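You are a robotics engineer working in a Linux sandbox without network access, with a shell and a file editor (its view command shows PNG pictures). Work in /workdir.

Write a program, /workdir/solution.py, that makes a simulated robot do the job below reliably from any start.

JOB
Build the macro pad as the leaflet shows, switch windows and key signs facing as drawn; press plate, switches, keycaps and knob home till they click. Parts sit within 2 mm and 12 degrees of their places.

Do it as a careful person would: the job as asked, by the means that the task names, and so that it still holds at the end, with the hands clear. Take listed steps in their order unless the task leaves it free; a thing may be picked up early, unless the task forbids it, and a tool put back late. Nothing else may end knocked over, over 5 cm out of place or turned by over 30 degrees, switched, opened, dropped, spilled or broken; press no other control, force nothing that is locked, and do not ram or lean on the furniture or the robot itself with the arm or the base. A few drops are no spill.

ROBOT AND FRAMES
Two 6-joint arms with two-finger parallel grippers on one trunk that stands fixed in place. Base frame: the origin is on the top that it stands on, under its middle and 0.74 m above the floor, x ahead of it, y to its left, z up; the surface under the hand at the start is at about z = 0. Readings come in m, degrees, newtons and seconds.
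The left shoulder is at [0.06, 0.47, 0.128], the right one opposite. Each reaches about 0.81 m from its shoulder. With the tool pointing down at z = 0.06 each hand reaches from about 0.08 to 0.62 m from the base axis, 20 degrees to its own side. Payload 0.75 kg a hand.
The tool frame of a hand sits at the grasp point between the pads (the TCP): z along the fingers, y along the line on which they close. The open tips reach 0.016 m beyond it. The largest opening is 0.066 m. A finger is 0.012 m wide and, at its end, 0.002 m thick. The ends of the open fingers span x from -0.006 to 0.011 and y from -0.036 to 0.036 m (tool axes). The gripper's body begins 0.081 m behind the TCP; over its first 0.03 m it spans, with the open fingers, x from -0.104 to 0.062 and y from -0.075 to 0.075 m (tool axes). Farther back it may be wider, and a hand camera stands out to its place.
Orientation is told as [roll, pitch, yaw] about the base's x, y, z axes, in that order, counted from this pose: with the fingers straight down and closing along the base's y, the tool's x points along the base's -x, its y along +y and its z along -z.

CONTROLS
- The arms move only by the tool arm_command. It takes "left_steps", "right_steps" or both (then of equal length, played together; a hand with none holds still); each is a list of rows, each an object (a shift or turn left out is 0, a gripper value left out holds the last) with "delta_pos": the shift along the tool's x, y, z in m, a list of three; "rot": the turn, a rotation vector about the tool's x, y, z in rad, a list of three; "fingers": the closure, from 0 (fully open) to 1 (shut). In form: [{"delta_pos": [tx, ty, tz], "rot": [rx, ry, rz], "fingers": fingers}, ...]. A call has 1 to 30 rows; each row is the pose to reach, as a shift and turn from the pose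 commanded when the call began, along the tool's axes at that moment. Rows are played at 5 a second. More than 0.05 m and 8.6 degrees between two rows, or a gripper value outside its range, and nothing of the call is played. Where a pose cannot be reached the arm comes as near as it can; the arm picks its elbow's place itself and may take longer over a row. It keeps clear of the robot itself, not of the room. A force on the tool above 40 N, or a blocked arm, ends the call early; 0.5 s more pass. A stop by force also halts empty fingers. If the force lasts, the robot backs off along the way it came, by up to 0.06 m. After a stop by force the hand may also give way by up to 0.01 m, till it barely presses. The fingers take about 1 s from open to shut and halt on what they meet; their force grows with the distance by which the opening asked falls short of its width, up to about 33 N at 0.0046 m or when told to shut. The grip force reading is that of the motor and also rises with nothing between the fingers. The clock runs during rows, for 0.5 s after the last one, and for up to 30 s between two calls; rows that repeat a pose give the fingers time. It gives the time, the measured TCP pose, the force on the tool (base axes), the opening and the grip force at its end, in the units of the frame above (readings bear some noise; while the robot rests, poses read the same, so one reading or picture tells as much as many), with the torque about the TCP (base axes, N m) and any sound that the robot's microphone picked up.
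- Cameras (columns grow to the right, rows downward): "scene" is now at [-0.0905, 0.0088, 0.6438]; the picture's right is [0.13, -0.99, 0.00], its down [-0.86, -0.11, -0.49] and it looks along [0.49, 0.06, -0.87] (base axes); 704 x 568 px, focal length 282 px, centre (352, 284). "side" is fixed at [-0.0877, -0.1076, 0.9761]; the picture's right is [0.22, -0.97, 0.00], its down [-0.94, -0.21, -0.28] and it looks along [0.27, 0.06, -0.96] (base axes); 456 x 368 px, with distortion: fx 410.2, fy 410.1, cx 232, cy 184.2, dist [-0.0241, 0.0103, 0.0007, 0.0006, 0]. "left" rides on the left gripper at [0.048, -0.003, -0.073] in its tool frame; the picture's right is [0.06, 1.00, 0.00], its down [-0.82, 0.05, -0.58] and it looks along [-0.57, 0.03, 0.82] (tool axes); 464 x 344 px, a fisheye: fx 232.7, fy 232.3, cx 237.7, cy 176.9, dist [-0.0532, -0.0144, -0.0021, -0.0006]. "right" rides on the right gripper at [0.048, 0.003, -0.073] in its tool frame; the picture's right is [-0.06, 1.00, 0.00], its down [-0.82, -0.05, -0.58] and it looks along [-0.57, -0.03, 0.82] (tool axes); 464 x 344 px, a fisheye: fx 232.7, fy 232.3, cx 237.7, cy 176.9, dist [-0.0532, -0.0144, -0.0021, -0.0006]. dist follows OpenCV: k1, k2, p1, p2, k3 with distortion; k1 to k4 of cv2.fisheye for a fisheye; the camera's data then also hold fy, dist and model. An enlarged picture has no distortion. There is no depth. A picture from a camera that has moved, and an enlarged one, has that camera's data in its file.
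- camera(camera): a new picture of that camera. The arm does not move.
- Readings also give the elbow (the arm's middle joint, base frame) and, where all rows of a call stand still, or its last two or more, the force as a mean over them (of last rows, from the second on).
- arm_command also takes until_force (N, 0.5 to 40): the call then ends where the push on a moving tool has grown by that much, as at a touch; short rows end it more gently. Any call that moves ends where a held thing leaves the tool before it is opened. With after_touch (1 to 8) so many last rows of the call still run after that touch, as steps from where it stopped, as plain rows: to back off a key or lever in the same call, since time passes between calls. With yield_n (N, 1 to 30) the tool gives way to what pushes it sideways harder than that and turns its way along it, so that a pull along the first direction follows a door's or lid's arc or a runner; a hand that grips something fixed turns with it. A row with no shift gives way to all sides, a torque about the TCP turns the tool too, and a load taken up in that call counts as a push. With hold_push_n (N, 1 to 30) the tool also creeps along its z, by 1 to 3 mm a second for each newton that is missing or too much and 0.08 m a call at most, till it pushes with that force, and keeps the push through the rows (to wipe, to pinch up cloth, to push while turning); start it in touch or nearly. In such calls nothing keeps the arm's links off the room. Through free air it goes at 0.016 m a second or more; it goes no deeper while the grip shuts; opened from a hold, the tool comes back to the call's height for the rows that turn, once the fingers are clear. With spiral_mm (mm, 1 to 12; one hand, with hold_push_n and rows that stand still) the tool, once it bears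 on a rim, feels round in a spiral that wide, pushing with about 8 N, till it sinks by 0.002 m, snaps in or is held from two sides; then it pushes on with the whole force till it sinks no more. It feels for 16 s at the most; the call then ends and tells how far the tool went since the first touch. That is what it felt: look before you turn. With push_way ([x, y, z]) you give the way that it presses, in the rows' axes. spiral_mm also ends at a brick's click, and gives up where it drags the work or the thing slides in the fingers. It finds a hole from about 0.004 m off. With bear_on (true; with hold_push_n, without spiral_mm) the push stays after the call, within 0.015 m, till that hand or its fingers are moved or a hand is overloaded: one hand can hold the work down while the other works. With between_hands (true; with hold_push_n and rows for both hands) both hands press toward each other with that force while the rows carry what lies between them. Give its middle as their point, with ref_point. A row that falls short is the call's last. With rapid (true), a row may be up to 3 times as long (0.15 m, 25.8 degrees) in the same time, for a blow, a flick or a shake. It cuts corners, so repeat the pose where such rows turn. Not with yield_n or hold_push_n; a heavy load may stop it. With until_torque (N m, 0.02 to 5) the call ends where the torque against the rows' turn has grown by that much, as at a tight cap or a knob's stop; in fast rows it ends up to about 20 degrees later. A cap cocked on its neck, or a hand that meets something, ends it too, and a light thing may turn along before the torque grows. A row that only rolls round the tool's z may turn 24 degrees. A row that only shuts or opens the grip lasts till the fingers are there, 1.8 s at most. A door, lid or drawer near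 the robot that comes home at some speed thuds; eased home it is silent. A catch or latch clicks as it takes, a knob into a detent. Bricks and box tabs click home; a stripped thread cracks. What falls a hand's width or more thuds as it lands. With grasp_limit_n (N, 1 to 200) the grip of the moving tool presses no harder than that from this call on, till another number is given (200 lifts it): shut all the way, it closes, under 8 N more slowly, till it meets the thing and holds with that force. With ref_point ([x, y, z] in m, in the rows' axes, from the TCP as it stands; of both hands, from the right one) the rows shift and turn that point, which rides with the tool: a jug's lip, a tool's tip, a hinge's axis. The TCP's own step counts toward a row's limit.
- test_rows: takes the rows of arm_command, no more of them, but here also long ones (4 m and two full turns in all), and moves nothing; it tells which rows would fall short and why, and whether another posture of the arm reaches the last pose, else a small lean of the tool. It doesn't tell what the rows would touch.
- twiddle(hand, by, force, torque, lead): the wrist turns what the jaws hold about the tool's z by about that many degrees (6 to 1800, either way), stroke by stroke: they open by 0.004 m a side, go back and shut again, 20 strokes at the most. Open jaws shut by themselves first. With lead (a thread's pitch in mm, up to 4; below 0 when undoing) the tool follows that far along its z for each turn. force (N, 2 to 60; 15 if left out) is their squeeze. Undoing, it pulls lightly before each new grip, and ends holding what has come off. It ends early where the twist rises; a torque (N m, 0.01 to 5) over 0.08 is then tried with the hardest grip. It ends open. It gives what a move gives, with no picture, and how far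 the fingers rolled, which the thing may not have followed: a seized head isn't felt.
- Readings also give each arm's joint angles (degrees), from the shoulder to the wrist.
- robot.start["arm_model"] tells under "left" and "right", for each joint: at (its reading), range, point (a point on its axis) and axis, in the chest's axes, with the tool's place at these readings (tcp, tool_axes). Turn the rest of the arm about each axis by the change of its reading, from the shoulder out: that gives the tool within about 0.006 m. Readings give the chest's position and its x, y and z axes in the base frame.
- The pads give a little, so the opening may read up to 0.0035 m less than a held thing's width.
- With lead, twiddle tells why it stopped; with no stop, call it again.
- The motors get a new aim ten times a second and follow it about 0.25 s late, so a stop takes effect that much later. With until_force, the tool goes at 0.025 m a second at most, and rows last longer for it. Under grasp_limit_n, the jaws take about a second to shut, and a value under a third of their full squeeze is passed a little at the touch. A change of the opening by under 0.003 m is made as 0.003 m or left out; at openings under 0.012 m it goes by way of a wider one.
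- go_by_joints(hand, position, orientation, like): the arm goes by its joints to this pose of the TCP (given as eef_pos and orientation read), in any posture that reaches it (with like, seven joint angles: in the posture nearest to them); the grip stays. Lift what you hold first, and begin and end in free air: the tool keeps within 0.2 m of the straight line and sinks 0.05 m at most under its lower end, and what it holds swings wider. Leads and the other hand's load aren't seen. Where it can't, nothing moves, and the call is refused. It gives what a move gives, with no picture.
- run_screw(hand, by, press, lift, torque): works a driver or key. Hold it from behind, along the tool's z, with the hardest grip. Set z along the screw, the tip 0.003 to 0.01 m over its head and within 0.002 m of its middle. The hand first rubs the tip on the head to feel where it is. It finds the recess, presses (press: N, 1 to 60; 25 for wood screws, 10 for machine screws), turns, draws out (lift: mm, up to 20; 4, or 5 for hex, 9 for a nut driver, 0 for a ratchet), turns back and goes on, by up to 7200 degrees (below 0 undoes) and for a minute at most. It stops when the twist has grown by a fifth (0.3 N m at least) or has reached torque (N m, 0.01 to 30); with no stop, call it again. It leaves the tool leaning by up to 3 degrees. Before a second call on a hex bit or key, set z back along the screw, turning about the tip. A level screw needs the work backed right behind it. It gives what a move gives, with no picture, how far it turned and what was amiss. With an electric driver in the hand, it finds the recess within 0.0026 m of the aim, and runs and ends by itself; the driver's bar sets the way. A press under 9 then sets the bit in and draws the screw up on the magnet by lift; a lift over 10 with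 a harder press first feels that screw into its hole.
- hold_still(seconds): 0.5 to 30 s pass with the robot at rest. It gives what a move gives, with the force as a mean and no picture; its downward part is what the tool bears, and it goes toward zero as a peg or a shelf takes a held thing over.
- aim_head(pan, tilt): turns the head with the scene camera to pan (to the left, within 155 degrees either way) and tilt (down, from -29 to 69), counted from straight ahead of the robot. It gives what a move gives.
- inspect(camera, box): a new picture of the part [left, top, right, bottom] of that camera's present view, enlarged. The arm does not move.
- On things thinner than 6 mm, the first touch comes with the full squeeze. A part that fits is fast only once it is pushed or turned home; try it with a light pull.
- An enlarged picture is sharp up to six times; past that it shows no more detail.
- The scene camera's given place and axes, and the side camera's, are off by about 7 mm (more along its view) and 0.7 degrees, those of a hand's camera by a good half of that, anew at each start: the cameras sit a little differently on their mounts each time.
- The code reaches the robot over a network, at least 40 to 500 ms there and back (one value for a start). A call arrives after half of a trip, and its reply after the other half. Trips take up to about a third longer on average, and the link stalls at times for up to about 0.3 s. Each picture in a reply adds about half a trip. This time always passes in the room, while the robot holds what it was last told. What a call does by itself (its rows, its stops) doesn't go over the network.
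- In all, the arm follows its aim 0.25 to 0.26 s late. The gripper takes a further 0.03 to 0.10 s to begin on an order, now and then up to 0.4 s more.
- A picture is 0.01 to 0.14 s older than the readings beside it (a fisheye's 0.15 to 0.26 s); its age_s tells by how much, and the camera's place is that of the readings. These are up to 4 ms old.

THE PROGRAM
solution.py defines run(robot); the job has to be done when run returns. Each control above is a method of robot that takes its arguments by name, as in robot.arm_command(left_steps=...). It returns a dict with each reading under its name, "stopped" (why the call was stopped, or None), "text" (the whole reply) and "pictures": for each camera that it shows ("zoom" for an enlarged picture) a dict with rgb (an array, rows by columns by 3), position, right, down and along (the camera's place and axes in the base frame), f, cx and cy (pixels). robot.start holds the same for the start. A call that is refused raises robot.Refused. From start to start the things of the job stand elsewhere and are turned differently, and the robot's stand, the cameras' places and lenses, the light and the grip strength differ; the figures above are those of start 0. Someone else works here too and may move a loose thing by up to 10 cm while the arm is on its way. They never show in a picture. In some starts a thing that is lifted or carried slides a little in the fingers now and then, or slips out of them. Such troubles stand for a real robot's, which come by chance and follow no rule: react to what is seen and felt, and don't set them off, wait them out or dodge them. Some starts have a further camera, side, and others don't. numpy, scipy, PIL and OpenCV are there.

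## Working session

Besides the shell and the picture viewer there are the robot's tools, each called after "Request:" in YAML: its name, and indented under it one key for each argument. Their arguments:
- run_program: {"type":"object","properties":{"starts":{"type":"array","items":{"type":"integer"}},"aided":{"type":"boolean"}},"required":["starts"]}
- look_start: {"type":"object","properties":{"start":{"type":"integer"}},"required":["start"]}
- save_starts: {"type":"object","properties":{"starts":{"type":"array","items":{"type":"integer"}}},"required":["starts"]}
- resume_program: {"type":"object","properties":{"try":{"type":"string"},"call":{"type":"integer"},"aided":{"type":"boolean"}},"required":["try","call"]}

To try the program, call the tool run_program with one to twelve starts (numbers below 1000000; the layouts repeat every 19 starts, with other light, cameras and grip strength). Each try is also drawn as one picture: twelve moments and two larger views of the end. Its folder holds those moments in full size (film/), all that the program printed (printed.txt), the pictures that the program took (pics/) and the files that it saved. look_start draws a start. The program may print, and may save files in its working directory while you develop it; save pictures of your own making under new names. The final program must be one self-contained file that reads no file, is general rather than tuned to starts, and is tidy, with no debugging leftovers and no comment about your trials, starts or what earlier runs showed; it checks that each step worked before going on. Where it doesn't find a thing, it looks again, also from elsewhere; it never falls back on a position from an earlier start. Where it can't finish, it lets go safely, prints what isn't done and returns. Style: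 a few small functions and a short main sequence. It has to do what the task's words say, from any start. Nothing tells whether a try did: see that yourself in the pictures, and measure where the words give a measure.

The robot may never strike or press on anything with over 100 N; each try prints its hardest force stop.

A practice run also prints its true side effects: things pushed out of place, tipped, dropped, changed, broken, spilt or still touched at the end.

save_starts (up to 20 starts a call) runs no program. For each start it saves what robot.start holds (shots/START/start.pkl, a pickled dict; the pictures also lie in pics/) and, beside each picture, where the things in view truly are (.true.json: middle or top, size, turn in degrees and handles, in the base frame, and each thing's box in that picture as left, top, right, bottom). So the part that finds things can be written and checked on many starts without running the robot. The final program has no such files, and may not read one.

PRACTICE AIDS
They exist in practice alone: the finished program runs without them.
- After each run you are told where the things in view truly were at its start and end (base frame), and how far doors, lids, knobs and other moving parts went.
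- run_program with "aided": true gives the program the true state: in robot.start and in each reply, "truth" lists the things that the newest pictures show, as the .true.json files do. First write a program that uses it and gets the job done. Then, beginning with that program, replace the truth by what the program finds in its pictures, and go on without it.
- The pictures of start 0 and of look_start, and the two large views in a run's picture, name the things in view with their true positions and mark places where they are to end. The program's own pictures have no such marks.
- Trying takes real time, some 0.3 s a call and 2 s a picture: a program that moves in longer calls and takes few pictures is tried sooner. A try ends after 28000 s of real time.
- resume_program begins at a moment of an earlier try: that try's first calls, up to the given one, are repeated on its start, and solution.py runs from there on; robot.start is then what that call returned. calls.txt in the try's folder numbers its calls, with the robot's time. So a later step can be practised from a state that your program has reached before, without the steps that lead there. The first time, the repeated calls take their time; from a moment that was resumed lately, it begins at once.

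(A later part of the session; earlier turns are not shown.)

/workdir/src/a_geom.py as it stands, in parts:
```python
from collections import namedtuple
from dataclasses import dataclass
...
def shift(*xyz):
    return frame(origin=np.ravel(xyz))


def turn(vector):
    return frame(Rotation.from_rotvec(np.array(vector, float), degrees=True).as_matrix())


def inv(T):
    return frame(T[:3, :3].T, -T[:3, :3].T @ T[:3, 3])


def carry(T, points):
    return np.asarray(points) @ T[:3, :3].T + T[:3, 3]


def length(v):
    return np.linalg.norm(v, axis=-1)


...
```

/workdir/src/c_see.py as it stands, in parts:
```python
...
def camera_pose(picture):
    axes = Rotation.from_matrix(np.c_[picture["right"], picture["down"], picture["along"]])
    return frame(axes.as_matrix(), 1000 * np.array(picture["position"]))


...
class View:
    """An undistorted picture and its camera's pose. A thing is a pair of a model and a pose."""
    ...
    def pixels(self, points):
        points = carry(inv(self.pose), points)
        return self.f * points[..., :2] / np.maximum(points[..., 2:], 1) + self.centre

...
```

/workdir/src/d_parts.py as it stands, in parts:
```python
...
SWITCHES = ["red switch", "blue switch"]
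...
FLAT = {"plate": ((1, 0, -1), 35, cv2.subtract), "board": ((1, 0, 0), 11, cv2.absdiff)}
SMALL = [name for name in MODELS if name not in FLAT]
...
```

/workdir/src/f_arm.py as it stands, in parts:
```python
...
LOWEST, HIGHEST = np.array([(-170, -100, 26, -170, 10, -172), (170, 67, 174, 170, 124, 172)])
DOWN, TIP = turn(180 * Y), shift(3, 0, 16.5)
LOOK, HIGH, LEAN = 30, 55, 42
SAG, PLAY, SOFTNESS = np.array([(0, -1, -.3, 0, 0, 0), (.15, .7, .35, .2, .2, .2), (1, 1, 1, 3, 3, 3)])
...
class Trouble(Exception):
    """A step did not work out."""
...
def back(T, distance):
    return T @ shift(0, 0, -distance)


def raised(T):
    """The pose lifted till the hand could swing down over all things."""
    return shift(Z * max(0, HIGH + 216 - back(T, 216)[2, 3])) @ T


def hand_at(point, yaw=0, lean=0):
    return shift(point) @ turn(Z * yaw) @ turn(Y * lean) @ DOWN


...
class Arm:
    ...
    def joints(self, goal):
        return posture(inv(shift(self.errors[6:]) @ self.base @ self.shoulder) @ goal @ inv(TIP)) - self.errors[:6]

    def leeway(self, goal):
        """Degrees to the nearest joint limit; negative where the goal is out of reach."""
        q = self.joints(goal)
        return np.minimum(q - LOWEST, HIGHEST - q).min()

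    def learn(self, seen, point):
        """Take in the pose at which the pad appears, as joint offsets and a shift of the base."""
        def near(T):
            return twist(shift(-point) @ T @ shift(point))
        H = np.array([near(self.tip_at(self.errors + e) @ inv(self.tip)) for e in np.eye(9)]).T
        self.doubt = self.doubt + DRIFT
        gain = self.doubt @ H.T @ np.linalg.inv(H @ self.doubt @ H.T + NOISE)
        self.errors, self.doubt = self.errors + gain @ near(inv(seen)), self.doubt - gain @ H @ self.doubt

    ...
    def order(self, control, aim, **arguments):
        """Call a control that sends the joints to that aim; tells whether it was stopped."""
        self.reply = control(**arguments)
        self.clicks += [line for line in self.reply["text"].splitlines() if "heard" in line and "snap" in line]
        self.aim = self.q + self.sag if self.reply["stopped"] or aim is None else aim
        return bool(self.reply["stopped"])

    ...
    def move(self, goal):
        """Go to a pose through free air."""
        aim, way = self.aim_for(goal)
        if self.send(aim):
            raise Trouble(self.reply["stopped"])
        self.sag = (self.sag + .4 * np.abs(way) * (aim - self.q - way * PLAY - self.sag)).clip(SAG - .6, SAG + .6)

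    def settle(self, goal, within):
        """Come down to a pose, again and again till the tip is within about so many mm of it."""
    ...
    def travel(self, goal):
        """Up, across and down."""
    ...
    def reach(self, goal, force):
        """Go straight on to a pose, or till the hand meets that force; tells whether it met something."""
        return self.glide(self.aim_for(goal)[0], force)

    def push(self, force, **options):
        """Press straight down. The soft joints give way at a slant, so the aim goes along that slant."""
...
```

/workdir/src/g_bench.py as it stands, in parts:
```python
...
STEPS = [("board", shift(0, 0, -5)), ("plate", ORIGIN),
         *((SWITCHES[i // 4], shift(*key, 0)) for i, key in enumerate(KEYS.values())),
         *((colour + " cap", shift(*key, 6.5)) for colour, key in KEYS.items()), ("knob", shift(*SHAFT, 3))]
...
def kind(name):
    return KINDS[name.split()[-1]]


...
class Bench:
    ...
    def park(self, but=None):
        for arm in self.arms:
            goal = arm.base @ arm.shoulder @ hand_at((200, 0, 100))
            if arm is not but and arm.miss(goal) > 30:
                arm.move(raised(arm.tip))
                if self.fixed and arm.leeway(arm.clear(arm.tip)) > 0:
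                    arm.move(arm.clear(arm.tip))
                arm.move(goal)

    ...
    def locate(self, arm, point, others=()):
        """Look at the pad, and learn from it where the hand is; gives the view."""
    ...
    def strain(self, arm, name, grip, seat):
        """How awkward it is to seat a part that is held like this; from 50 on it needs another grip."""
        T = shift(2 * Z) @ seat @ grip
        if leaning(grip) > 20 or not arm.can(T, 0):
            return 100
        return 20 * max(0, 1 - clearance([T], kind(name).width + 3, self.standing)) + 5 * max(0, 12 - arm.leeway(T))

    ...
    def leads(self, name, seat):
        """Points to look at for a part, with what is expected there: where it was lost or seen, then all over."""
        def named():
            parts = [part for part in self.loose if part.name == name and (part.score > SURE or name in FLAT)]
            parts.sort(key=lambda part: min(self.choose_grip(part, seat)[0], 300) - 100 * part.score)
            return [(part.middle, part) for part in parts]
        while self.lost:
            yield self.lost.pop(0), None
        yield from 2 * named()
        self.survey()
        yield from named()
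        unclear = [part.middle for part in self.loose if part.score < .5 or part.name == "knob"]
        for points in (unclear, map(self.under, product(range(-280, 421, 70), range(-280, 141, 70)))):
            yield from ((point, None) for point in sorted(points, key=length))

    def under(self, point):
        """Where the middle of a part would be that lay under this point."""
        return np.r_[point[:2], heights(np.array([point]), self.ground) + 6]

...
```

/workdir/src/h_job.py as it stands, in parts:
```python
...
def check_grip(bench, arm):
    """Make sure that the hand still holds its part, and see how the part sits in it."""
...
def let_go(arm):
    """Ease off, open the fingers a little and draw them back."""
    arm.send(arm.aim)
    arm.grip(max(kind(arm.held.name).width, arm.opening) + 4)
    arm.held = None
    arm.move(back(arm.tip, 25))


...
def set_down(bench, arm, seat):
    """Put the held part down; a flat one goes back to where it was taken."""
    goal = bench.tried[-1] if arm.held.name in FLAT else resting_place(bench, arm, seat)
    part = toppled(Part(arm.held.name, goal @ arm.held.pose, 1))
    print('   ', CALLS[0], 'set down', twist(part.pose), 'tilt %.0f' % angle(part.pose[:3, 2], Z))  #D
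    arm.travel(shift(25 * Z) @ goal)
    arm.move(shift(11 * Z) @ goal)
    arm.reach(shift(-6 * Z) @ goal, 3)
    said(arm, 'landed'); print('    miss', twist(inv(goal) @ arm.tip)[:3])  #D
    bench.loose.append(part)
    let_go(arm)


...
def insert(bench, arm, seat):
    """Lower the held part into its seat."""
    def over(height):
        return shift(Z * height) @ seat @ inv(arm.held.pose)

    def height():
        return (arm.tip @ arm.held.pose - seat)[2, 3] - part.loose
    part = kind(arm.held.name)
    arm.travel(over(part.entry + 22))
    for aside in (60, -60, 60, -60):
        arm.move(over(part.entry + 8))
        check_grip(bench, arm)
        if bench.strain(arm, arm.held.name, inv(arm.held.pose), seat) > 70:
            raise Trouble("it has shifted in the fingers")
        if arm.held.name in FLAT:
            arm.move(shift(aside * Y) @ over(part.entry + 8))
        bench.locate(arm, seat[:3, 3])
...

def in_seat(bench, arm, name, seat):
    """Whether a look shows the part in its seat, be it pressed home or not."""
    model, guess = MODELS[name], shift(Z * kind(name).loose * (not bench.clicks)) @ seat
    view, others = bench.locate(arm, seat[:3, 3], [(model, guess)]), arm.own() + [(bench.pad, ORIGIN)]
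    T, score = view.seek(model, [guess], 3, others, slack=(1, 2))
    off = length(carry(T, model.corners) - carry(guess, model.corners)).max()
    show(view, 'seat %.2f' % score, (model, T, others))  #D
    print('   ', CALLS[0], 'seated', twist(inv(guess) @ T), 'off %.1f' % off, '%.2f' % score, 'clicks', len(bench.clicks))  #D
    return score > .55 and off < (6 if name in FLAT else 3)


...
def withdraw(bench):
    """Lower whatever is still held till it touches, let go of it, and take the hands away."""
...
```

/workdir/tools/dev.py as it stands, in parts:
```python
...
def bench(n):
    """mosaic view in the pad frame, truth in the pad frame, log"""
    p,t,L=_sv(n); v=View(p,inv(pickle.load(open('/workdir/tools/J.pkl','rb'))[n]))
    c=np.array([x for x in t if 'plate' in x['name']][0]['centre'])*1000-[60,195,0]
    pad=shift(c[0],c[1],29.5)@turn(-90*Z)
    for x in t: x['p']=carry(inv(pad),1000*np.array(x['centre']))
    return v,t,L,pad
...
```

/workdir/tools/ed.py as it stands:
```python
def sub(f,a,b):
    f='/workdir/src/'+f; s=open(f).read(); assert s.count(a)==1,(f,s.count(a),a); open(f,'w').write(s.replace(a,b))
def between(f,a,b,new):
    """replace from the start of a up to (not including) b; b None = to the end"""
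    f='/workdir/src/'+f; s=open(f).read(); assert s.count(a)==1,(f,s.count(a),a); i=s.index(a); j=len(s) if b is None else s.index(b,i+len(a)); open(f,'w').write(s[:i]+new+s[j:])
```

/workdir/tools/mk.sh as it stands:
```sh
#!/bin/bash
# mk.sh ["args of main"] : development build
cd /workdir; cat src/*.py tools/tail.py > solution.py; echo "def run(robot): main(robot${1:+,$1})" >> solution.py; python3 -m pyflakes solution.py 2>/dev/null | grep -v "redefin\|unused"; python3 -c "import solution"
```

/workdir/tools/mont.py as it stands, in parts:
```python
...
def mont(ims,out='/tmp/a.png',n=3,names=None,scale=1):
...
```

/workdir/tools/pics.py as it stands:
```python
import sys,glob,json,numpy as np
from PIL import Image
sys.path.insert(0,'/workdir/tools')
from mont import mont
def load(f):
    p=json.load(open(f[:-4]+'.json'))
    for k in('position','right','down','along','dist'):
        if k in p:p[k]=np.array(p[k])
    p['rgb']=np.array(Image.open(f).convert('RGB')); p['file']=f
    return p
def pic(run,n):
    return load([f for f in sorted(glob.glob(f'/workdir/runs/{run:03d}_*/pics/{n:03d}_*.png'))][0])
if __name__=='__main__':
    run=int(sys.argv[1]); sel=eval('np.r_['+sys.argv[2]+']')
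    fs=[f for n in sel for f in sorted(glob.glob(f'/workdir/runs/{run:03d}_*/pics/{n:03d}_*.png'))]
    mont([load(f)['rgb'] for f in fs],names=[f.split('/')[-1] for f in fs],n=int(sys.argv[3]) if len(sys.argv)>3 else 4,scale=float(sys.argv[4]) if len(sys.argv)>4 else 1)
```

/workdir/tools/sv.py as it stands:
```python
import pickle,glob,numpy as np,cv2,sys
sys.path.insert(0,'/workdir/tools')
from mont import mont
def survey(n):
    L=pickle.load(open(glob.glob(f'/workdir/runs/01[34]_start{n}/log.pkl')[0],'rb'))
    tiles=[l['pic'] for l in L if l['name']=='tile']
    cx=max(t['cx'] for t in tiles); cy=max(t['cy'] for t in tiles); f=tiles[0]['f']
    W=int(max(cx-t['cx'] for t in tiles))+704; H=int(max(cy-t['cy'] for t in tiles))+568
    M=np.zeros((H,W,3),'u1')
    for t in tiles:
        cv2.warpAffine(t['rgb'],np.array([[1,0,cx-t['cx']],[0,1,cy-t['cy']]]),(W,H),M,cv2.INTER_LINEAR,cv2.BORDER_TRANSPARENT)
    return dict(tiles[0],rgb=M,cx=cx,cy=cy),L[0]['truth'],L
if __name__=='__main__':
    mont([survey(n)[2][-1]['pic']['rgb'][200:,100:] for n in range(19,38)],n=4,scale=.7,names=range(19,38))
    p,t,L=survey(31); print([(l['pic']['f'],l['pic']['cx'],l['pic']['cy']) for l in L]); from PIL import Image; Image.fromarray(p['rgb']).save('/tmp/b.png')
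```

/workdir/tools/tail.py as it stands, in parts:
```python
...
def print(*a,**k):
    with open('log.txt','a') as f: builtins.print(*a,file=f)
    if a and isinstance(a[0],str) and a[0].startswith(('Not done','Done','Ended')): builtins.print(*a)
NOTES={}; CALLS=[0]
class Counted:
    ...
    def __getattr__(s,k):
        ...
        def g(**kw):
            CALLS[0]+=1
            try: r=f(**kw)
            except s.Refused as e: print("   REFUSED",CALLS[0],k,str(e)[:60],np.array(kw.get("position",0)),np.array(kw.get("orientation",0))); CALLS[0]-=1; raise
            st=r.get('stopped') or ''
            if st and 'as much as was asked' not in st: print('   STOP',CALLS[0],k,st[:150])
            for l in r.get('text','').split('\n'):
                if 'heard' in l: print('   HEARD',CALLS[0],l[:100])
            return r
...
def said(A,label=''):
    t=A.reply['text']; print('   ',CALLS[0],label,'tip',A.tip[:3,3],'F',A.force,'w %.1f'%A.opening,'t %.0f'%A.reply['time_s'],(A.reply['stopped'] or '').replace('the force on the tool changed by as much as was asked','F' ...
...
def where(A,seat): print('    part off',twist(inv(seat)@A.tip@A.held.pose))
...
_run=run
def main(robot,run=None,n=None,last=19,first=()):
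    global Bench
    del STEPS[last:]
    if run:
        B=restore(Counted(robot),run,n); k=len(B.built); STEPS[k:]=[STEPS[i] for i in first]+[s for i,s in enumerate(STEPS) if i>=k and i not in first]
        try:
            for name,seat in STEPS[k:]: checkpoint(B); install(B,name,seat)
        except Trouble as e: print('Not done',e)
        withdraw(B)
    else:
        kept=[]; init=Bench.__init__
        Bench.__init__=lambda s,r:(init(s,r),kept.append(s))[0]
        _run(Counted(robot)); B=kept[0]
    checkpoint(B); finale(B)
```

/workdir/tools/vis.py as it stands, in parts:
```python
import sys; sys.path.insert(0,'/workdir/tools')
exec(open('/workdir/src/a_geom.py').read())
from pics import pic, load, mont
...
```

View /workdir/runs/031_start23/film.png

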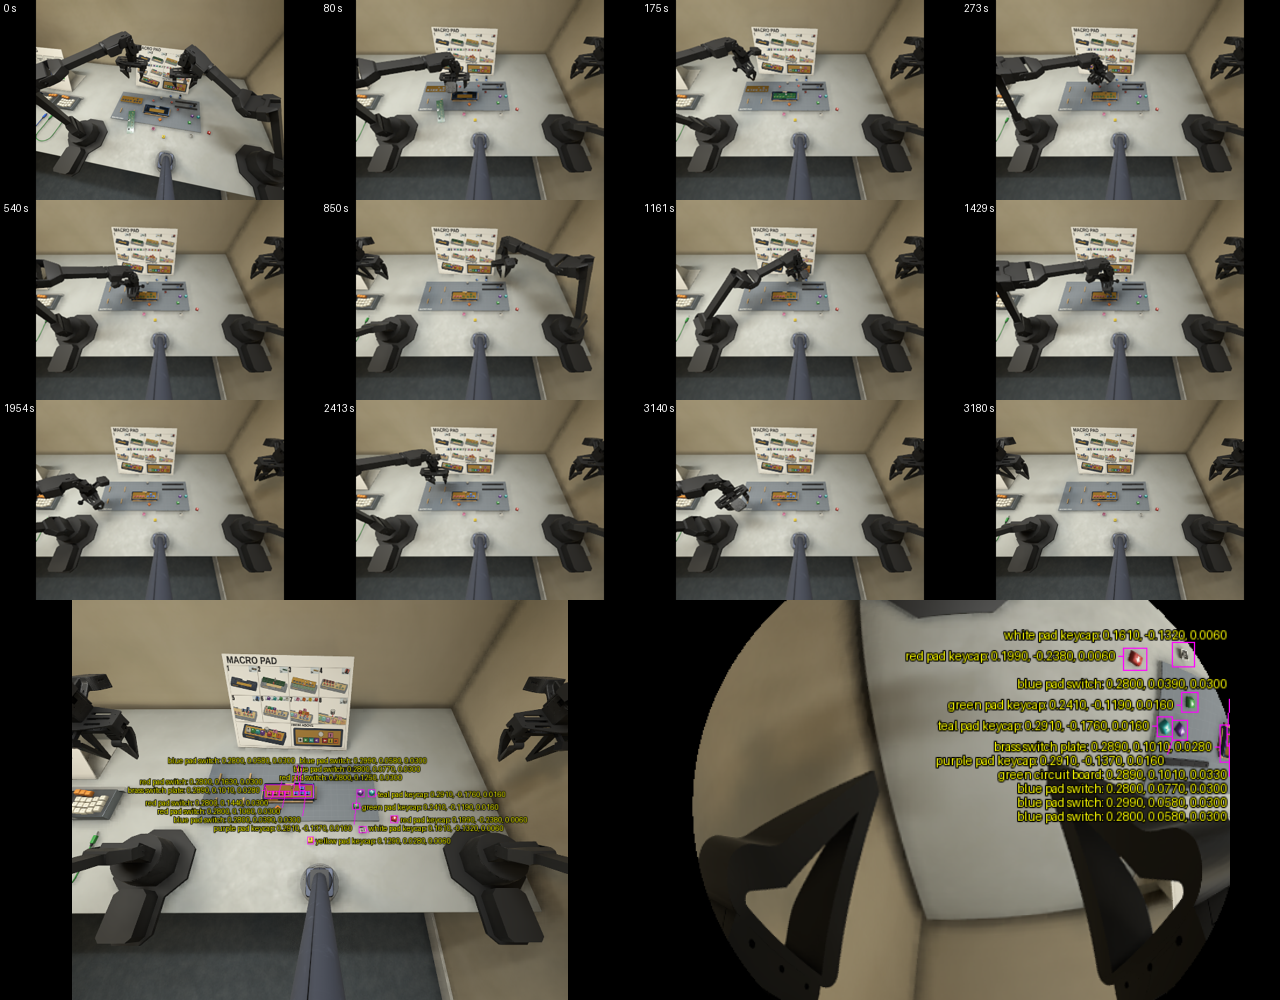

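```bash
cd /workdir; ls shots | tr '\n' ' '; cat > /tmp/t2.py <<'E'
exec(open('/workdir/tools/dev.py').read())
ims=[];names=[]
for n in range(19):
    try: s=pickle.load(open(f'/workdir/shots/{n}/start.pkl','rb'))
    except OSError: continue
    p=s['pictures']['scene']; v=View(p,camera_pose(p))
    ys,xs=np.meshgrid(np.arange(900,-900,-4.),np.arange(700,-150,-4.))
    uv=v.pixels(np.dstack([xs,ys,0*xs])).astype('f4')
    im=cv2.remap(p['rgb'],uv,None,1)
    for y in (-500,-600,-700,500,600,700): im[::3,int((900-y)/4)]=(255,0,0)
    ims.append(im);names.append(str(n))
mont(ims,n=4,scale=1,names=names)
E
python3 /tmp/t2.py
```

```text
0 1 10 11 12 13 14 15 16 17 18 2 3 4 5 6 7 8 9 
```

View /tmp/a.png

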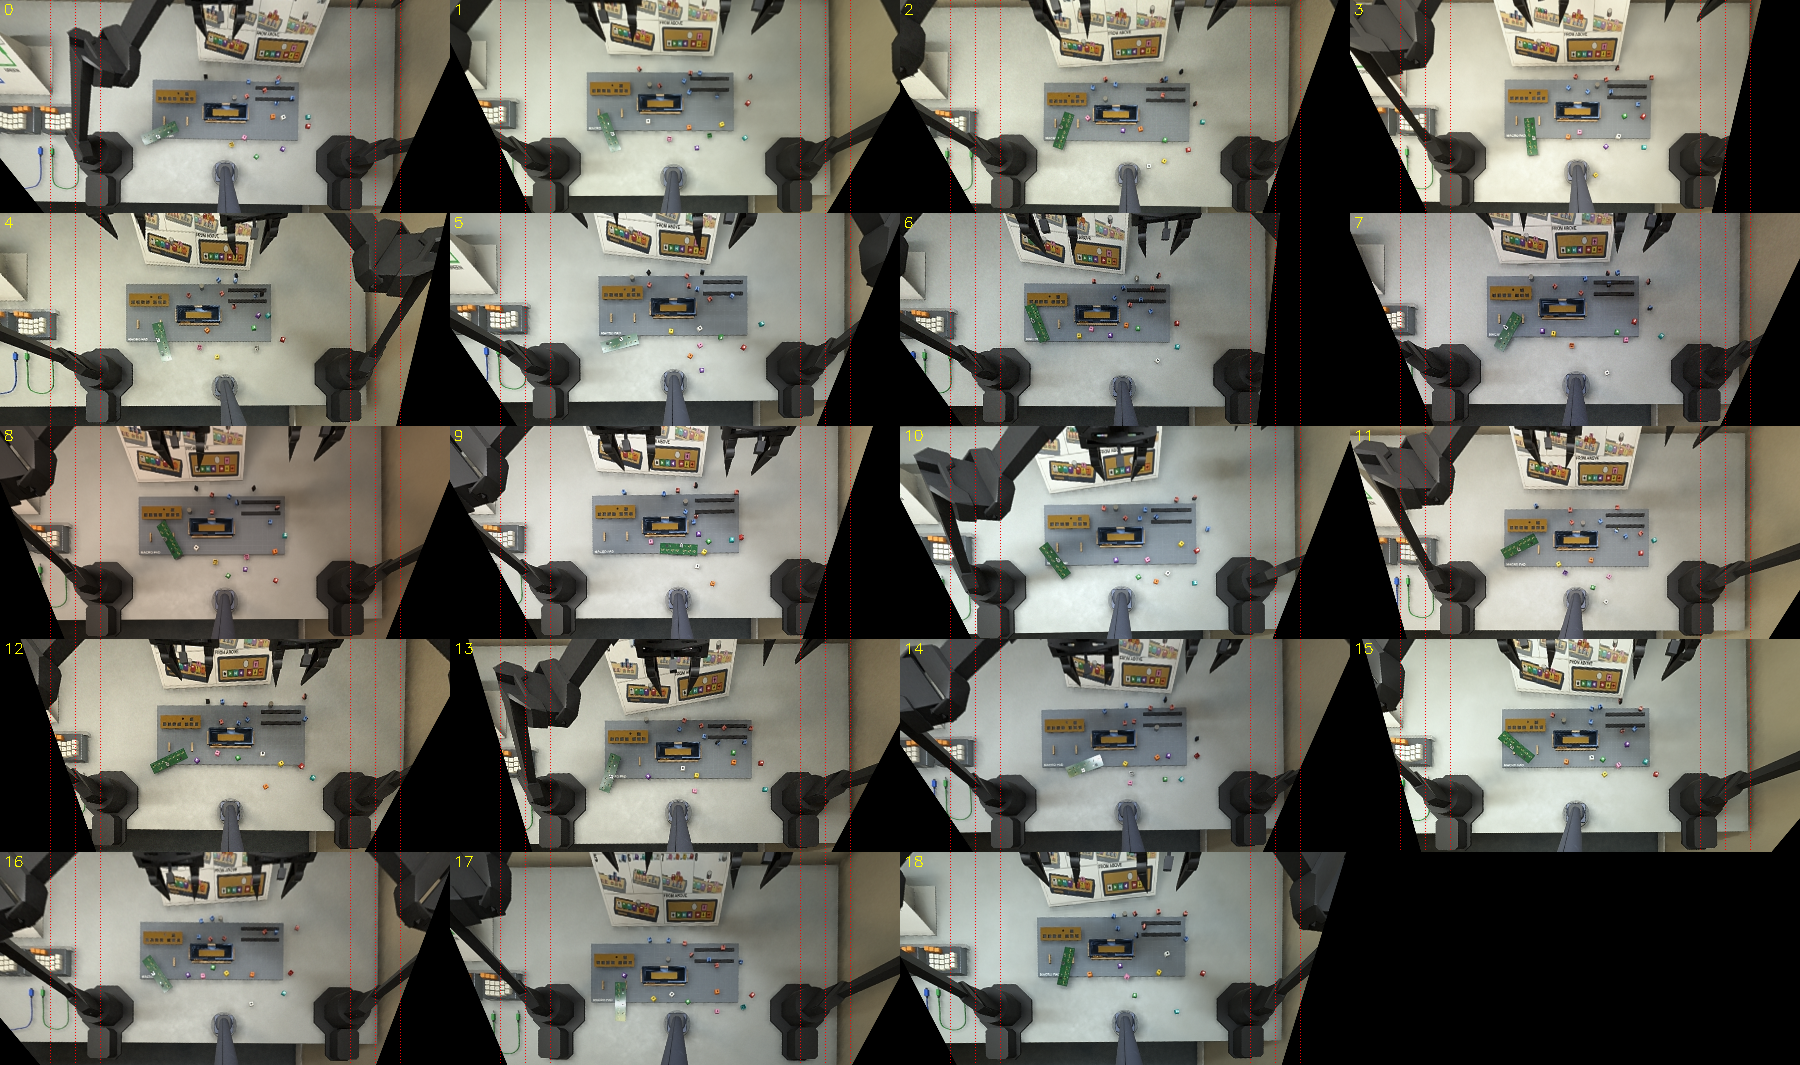

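```bash
cd /workdir; sed -n '/=== step 12 /,/=== step 13/p' runs/031_start32/log.txt | cut -c1-150 | awk '/REFUSED/{n++; if(n>3 && n<22) next} {print}' | head -70
```

```text
=== step 12 teal cap attempt 0 call 1098
   REFUSED 1103 go_by_joints it found no way there; nothing moved [ 0.1  -0.34  0.1 ] [ -1.38  -1.36 134.11]
   REFUSED 1104 go_by_joints it found no way there; nothing moved [ 0.09 -0.34  0.06] [  0.05  -1.06 133.73]
    1105 right scan [ 344. -144.  -24.] teal cap 0.84 [ 342. -149.  -24.] t0;
    1105 grip 60 right lean 0 in part 0
   REFUSED 1110 go_by_joints it found no way there; nothing moved [ 0.1  -0.34  0.05] [ 1.09  0.28 -7.44]
    1111 again [-0.38  0.58  2.38  0.76 -1.02 -0.1 ] 0.67 t1
    1111 grip 48 right lean 13 in part 12
    1117 again [-0.52  0.33  3.02  0.36  0.88  0.03] 0.64 t1
    1117 grip 46 right lean 12 in part 12
teal cap: the hand does not get there
=== step 12 teal cap attempt 1 call 1123
    1131 right scan [ 343. -148.  -24.] teal cap 0.84 [ 342. -149.  -24.] t0;
    1131 grip 60 right lean 0 in part 0
    1137 again [-0.41  0.36  2.7   0.59  1.28  0.13] 0.72 t1
    1137 grip 62 right lean 1 in part 0
    1140 again [-0.14 -0.05  2.63 -0.47 -0.13 -0.18] 0.70 t1
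    1140 grip 63 right lean 1 in part 0
    1143 again [-0.12  0.14  2.12  0.6   0.15  0.23] 0.69 t1
    1143 grip 63 right lean 1 in part 0
    1146 again [ 0.17 -0.24  1.59 -0.12  0.24 -0.02] 0.67 t2
   REFUSED 1152 go_by_joints it found no way there; nothing moved [ 0.09 -0.34  0.03] [ -0.44   1.62 172.54]
teal cap: the hand does not get there
=== step 12 teal cap attempt 2 call 1152
   REFUSED 1157 go_by_joints it found no way there; nothing moved [ 0.09 -0.34  0.1 ] [ -1.33  -1.56 133.97]
   REFUSED 1158 go_by_joints it found no way there; nothing moved [ 0.09 -0.34  0.06] [ -0.17  -0.95 133.86]
    1159 right scan [ 342. -149.  -24.] teal cap 0.84 [ 342. -149.  -24.] t0;
    1159 grip 66 right lean 6 in part 6
   REFUSED 1164 go_by_joints it found no way there; nothing moved [ 0.09 -0.34  0.05] [ 1.1  -5.3  -8.24]
    1165 again [-0.26  0.83  3.13  0.42 -0.73 -0.15] 0.67 t1
    1165 grip 106 right lean 1 in part 0
    1172 again [-0.51 -0.13  1.41  2.05  0.61  0.13] 0.74 t2
    1172 grip 57 right lean 6 in part 6
   REFUSED 1178 go_by_joints it found no way there; nothing moved [ 0.09 -0.34  0.05] [-1.38 -5.44 -7.61]
    1179 again [ 0.77  0.34  2.2  -1.81 -0.72 -0.11] 0.76 t1
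    1179 grip 106 right lean 1 in part 0
    1186 again [-0.77 -0.4   1.09  1.92  0.76  0.15] 0.71 t2
      settled 1 [ 0.16 -0.03  0.13  0.19  0.28 -0.19]
    miss [-0.37  0.28 -0.19] [0.4 0.6 1.7]
    1193 held [-0.17 -0.2   0.64  0.41  0.5   0.12] 0.79 w 16.6
    1193 set down [  0.    80.   -19.46   0.    -0.   135.  ] tilt 0
    1201 landed tip [  0.48  80.7  -18.28] F [-0.9  0.5 -0.1] w 16.6 t 2055 stopped in row 4 (right hand): F; the commanded po
    miss [-0.77 -0.    0.07]
    1213 left scan [  0.  80. -14.] teal cap 0.92 [ -1.  81. -14.] t2;
    1213 grip 9 left lean 6 in part 6
    1216 again [ 0.57  0.17 -0.46  1.77 -1.07 -0.82] 0.82 t1
    1216 grip 8 left lean 7 in part 6
      settled 1 [-0.63 -0.15  0.6  -0.12 -0.09 -0.15]
    miss [-0.53  0.26  0.43] [-2.9  6.4 -0.1]
    1223 held [-0.28  0.05  0.29 -0.28 -0.65  0.35] 0.77 w 16.6
    1229 held [ 0.05  0.12  0.23  0.2   0.24 -0.34] 0.69 w 16.6
    1230 pad [ 1.01  0.11  0.38 -0.04] 0.64
      settled 7 [ 0.16  0.07 -1.32  0.06  0.17 -0.1 ]
    1245 reach tip [-23.66 -10.1    7.85] F [-0.1  1.7  0.5] w 16.6 t 2112 stopped in row 3 (left hand): F; the commanded pos
    part off [ 0.22 -0.41  0.88 -0.1  -0.06  0.09]
    1246 push tip [-24.21 -10.12   6.92] F [ 1.4 -4.2 13.9] w 16.6 t 2114 
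    part off [-0.32 -0.43 -0.04  0.47 -1.43  0.22]
    1250 pad [-0.46 -0.24 -0.08  0.03] 0.64
    1250 seated [-0.27  0.11  0.52  0.33  0.67 -0.23] off 0.7 0.86 clicks 0
      settled 2 [ 0.38  0.17 -0.26  0.14  0.02  0.16]
    1257 touch tip [-23.34 -10.94  17.11] F [ 0.7 -2.   2.5] w 0.0 t 2127 stopped in row 5 (left hand): F; the commanded pos
    1258 press 14 tip [-24.02 -10.96  16.99] F [ 0.5 -2.6 16.2] w 0.0 t 2130 
   HEARD 1259 heard: snap
    1259 press 21 tip [-24.37 -11.14  15.99] F [-0.7 -2.5 24.9] w 0.0 t 2132 
== checkpoint 1260 built 13 cpu 544
=== step 13 purple cap attempt 0 call 1260
```

```bash
cd /workdir; sed -n '/=== step 9 /,/=== step 10/p' runs/031_start32/log.txt | cut -c1-170 | grep -v "settled\|miss \|part off" | tail -52
```

```text
    817 left scan [55.  0.  6.]
survey red cap 0.85 [329. -39.]; orange cap 0.84 [217. -40.]; green cap 0.82 [216.  -2.]; yellow cap 0.80 [ 72. -92.]; teal cap 0.80 [ 344. -144.]; purple cap 0.73 [-117.
    832 right scan [ 72. 104. -12.] blue switch 0.69 [ 74. 102. -12.] t72;
    832 grip 153 right lean 42 in part 30
    839 again [ -0.96  -0.11  -0.23   1.89  -2.62 -90.66] 0.48 t75
    839 grip 148 right lean 39 in part 36
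    848 held [ 0.14  0.7  -0.02  0.05 -0.44 -0.15] 0.75 w 14.4
    848 set down [   0.    80.   -11.4    0.     0.  -135. ] tilt 0
    855 landed tip [ -3.14  82.78 -12.59] F [ 1.  -1.2  0.6] w 14.4 t 1535 stopped in row 4 (right hand): F; the commanded po
    865 left scan [  0.  80. -10.] blue switch 0.59 [ -3.  80. -10.] t1;
    865 grip 6 left lean 1 in part 0
    872 again [-0.07  0.1  -0.17  0.37  0.39  0.53] 0.88 t0
    872 grip 0 left lean 0 in part 0
    879 held [0.12 0.51 0.66 0.74 3.51 0.55] 0.69 w 14.4
    885 held [-0.06 -0.13  0.46  0.59  0.01  0.09] 0.64 w 14.4
    886 pad [0.61 0.07 0.69 0.07] 0.77
    899 reach tip [43.16  9.42 -0.08] F [-0.5  0.7 -0.1] w 14.4 t 1592 stopped in row 4 (left hand): F; the commanded pos
    900 spiral tip [42.69  9.08  0.07] F [-2.1  8.7 12.5] w 14.4 t 1610  the left tool went since the first touch: [0.0001, -0.0004, 0.0001]
    902 held [ 0.05  0.07 -0.23 -0.13 -0.14 -0.13] 0.64 w 14.4
    903 pad [-0.13  0.01 -0.74  0.04] 0.78
    924 reach tip [42.7   9.71  0.49] F [-1.4  3.6 -0.8] w 14.4 t 1633 stopped in row 4 (left hand): F; the commanded pos
    925 spiral tip [42.7   9.27  0.53] F [-2.4  3.2  7.1] w 14.4 t 1650  the left tool went since the first touch: [0.0001, -0.0003, 0.0002]
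    927 held [-0.01  0.05 -0.15 -0.06  0.15  0.09] 0.66 w 14.4
    928 pad [ 0.09  0.04 -0.16  0.04] 0.77
    943 reach tip [41.69  8.95  0.87] F [-1.6  3.2 -1.1] w 14.4 t 1668 stopped in row 4 (left hand): F; the commanded pos
    944 spiral tip [43.39  9.39  0.36] F [-2.2  5.3 10.2] w 14.4 t 1685  the left tool went since the first touch: [0.0005, -0.0011, 0.0001]
    946 held [-0.02 -0.07  0.24  0.1  -0.19 -0.09] 0.64 w 14.4
    947 pad [-0.05 -0.13  0.2  -0.02] 0.78
    952 reach tip [42.34 10.14  0.49] F [-0.9  1.9 -0.4] w 14.4 t 1693 stopped in row 4 (left hand): F; the commanded pos
    953 spiral tip [42.22 10.29  0.45] F [-2.8  3.7  6.2] w 14.4 t 1710  the left tool went since the first touch: [0.0002, 0.0003, 0.0002]
blue switch: it does not go in
=== step 9 blue switch attempt 2 call 953
    955 set down [ -0.   80.  -11.4   0.   -0.   45. ] tilt 0
    961 landed tip [  0.05  80.63 -14.51] F [-0.7  2.5 -1.7] w 14.4 t 1723 stopped in row 4 (left hand): F; the commanded pos
    971 left scan [ -0.  80. -10.] blue switch 0.68 [ -4.  77. -10.] t36;
    971 grip 39 left lean 36 in part 0
    977 again [ 0.86 -0.51 -1.39 -4.14  3.67  0.48] 0.65 t32
    977 grip 10 left lean 32 in part 0
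    984 held [ 0.14  0.36 -0.67  0.63  3.4   0.44] 0.72 w 14.4
    990 held [-0.05 -0.04  0.07  0.21  0.39  0.15] 0.72 w 14.4
    991 pad [0.03 0.17 0.7  0.02] 0.75
    1004 reach tip [43.44  7.31  5.16] F [-1.2  4.4 -1.4] w 14.4 t 1776 stopped in row 6 (left hand): F; the commanded pos
   STOP 1005 arm_command stopped in row 10 (left hand): it sank and bears again, or is held from two sides; the commanded pose is now the measured one
   HEARD 1005 heard: snap
    1005 spiral tip [42.85  8.8  -0.32] F [ 0.3 -2.1  6.6] w 14.4 t 1781 stopped in row 10 (left hand): it sank and bears a the left tool went since the first touch: [0.0
   HEARD 1006 heard: pop
    1006 push tip [43.04  8.95  0.06] F [-0.1 -1.5 13.8] w 14.4 t 1783 
   HEARD 1007 heard: snap
    1010 pad [-0.04 -0.03  0.32 -0.03] 0.74
    1010 seated [-0.18 -0.04  0.55  0.4   0.04 -0.45] off 0.6 0.86 clicks 2
== checkpoint 1010 built 10 cpu 500
=== step 10 white cap attempt 0 call 1010
```

```bash
cd /workdir; for r in 030 029 028; do for d in runs/${r}_*; do [ -f $d/log.txt ] && echo "$d: picks $(grep -c ' miss .*\] \[' $d/log.txt) $(awk '/^=== step/{s=$3} /STOP.*left the tool/{printf "L%s@%s ",s,$2} /bad opening/{printf "O%s@%s ",s,$1} /not seen in the fingers/{printf "N%s ",s}' $d/log.txt) $(grep -h '^Done\|^Ended' $d/log.txt)"; done; done
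```

```text
runs/030_start19: picks 0  
runs/030_start20: picks 5 O0@54 O0@127 O0@208 O0@246 O0@267  
runs/030_start21: picks 2  
runs/030_start22: picks 8 L0@58 O0@88 N0 O0@202 O0@283 O0@314 O0@338 O0@405  
runs/030_start23: picks 0  
runs/030_start24: picks 0  
runs/030_start25: picks 0  
runs/030_start26: picks 32 O5@436 O9@818 O9@892  Done 19 calls 1592 cpu 641
runs/030_start27: picks 37 N0 N0 O2@274 O4@427 O9@887  Done 19 calls 1720 cpu 466
runs/030_start28: picks 2  
runs/030_start29: picks 2 O0@256 O0@318  
runs/030_start30: picks 25  Done 19 calls 1559 cpu 910
runs/029_start1: picks 0  
runs/028_start1: picks 0  
```

```bash
cd /workdir; cp -r src old/src6; cat tools/ed.py; sed -n '/=== step 9 /,/=== step 10/p' runs/031_start32/log.txt | cut -c1-170 | head -22; grep -h " pad \[" runs/030_start{26,27,30}/log.txt runs/031_start{32,23}/log.txt | python3 -c "
import sys,re,numpy as np
v=np.array([[float(x) for x in re.findall(r'-?\d+\.\d*',l.split('pad')[1])] for l in sys.stdin]); print(len(v)); print(np.percentile(np.abs(v),[50,90,99,100],0).round(2)); print(np.percentile(v[:,4],[0,1,10]))"
```

```text
def sub(f,a,b):
    f='/workdir/src/'+f; s=open(f).read(); assert s.count(a)==1,(f,s.count(a),a); open(f,'w').write(s.replace(a,b))
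def between(f,a,b,new):
    """replace from the start of a up to (not including) b; b None = to the end"""
    f='/workdir/src/'+f; s=open(f).read(); assert s.count(a)==1,(f,s.count(a),a); i=s.index(a); j=len(s) if b is None else s.index(b,i+len(a)); open(f,'w').write(s[:i]+new+s[j:])
=== step 9 blue switch attempt 0 call 746
    751 right scan [155.  33. -12.] blue switch 0.77 [155.  32. -12.] t123;
    751 grip 210 right lean 39 in part 84
    756 again [ 0.69  0.7  -0.78 -0.99 -0.32 -0.32] 0.82 t123
    756 grip 203 right lean 40 in part 84
      settled 1 [-0.61 -0.22  0.37  0.02 -0.23 -0.01]
    miss [-0.23 -0.39 -0.25] [-2.2 -2.   1.2]
    763 held [-0.55  0.13  0.31  0.99 -0.87  0.2 ] 0.88 w 14.4
    763 set down [ -1.52  78.5  -10.82  12.15 -29.38  43.82] tilt 31
    769 landed tip [ -2.37  77.21 -15.58] F [2.8 2.  2.1] w 14.4 t 1337 stopped in row 4 (right hand): F; the commanded po
    miss [0.62 0.16 1.74]
    781 left scan [ -2.  78. -10.] blue switch 0.76 [ -2.  79. -10.] t36;
    781 grip 38 left lean 36 in part 0
    787 again [-0.31 -0.35 -1.   -4.74  3.52  0.09] 0.70 t32
    787 grip 10 left lean 32 in part 0
      settled 1 [-0.14 -0.24 -0.74 -0.2   0.02 -0.09]
    miss [-0.67  1.75 -0.08] [-1.9  3.4  0.9]
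    795 held [-0.21 -0.29 -0.56 -0.36  3.63  0.27] 0.77 w 14.4
   STOP 796 go_by_joints stopped (left hand): the held thing left the tool; the commanded pose is now the measured one
blue switch: stopped (left hand): the held thing left the tool; the commanded pose is now the measured one
=== step 9 blue switch attempt 1 call 796
    802 pad [-0.06  0.28  0.06  0.04] 0.72
211
[[ 0.32  0.28  0.48  0.07  0.76]
 [ 0.95  0.84  1.43  0.2   0.82]
 [ 1.93  2.2   2.48  0.41  0.86]
 [ 5.57 19.05  3.78  0.63  0.87]]
[0.27 0.58 0.65]
```

```bash
cd /workdir; cat > /tmp/e1.py <<'E'
import sys; sys.path.insert(0,'/workdir/tools')
from ed import *
sub('f_arm.py','LOOK, HIGH, LEAN = 30, 55, 42','LOOK, HIGH, LEAN, WALL = 30, 55, 42, 645')
between('f_arm.py','    def leeway(self, goal):','    def learn(','''    def leeway(self, goal):
        """About how many degrees the arm stays off its joint limits, its own foot and the wall; negative if it does not."""
        q, shoulder = self.joints(goal), self.base @ self.shoulder
        elbow, wrist = carry(shoulder @ turn(Z * q[0]) @ turn(Y * q[1]), 300 * Z), back(goal, 216) - shoulder
        return min(*(q - LOWEST), *(HIGHEST - q), (length(wrist[:2, 3]) - 160) / 4, (WALL - elbow[0]) / 4)

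''')
sub('f_arm.py','''        self.clicks += [line for line in self.reply["text"].splitlines() if "heard" in line and "snap" in line]
''','''        for sound in re.findall("snap|pop", "".join(re.findall("heard.*", self.reply["text"]))):
            self.clicks[:] = [sound] if sound == "snap" else []
''')
sub('a_geom.py','from collections import','import re\nfrom collections import')
sub('g_bench.py','hand_at((200, 0, 100))','hand_at((270, 0, 90))')
between('g_bench.py','        unclear = [part.middle','    def under(','''        unclear = [part for part in self.loose if name in SMALL and (part.score < .5 or part.name == "knob")]
        yield from ((part.middle, None) for part in sorted(unclear, key=lambda part: -part.score))
        step = 70 if name in SMALL else 140
        for point in sorted(product(range(-280, 421, step), range(-280, 141, step)), key=length):
            yield self.under(point), None

''')
between('h_job.py','    part = kind(arm.held.name)\n    arm.travel(over','def in_seat(','''    name, part = arm.held.name, kind(arm.held.name)
    arm.travel(over(part.entry + 25))
    for _ in range(4):
        if name in FLAT:  # it hides the case, which is therefore looked at from beside
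            arm.move(over(part.entry + 25))
            arm.move(shift(-60 * np.sign(arm.tip[1, 0]) * Y) @ over(part.entry + 25))
            bench.locate(arm, seat[:3, 3])
            arm.move(over(part.entry + 25))
        arm.move(over(part.entry + 8))
        check_grip(bench, arm)
        if bench.strain(arm, name, inv(arm.held.pose), seat) > 70:
            raise Trouble("it has shifted in the fingers")
        if name in SMALL:
            bench.locate(arm, seat[:3, 3])
        arm.settle(over(part.entry + 2), .5)
        arm.reach(over(-3), 4)
        said(arm, 'reach'); where(arm, seat)  #D
        if not arrived() and (height() < 8 or name in SMALL):
            arm.push(8, spiral_mm=2)
            said(arm, 'spiral'); where(arm, seat)  #D
        if arrived():
            if not bench.clicks:
                arm.push(12)
                said(arm, 'push'); where(arm, seat)  #D
            bench.lost = [bench.under(seat[:3, 3])]
            return let_go(arm)
    raise Trouble("it does not go in")


''')
sub('h_job.py','''part.loose
    name, part''','''part.loose

    def arrived():
        fingers_on_plate = name in SWITCHES and arm.tip[2, 3] < 1
        return bench.clicks or height() < (3 if fingers_on_plate else 1.5)
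    name, part''')
sub('h_job.py','''    arm.travel(shift(25 * Z) @ goal)
    arm.move(shift(11 * Z) @ goal)
    arm.reach(shift(-6 * Z) @ goal, 3)
''','''    arm.travel(raised(goal))
    if not arm.reach(shift(11 * Z) @ goal, 12):
        arm.reach(shift(-6 * Z) @ goal, 3)
''')
E
python3 /tmp/e1.py; grep -h "HEARD" runs/03[01]_*/log.txt | cut -d' ' -f6- | sort | uniq -c
python3 - <<'E'
s=open('/workdir/tools/tail.py').read()
s=s.replace("            CALLS[0]+=1\n","            CALLS[0]+=1\n            if CALLS[0]>CAP[0]: CAP[0]=1e9; raise Cap()\n")
s=s.replace("NOTES={}; CALLS=[0]","NOTES={}; CALLS=[0]; CAP=[1e9]\nclass Cap(Exception): pass")
s=s.replace("first=()):","first=(),cap=3000):").replace("    del STEPS[last:]\n","    del STEPS[last:]; CAP[0]=cap\n")
s=s.replace("except Trouble as e: print('Not done',e)","except (Trouble,Cap) as e: print('Not done',e)")
s=s.replace("        _run(Counted(robot)); B=kept[0]","        try: _run(Counted(robot))\n        except Cap: print('Not done: cap'); withdraw(kept[0])\n        B=kept[0]")
s=s.replace("print('   STOP',CALLS[0],k,st[:150])","print('   STOP',CALLS[0],k,st.split(';')[0][:110])")
open('/workdir/tools/tail.py','w').write(s)
E
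tools/mk.sh "last=2,cap=420"
```

```text
      1 heard: pop
     82 heard: snap
      2 heard: thud
```

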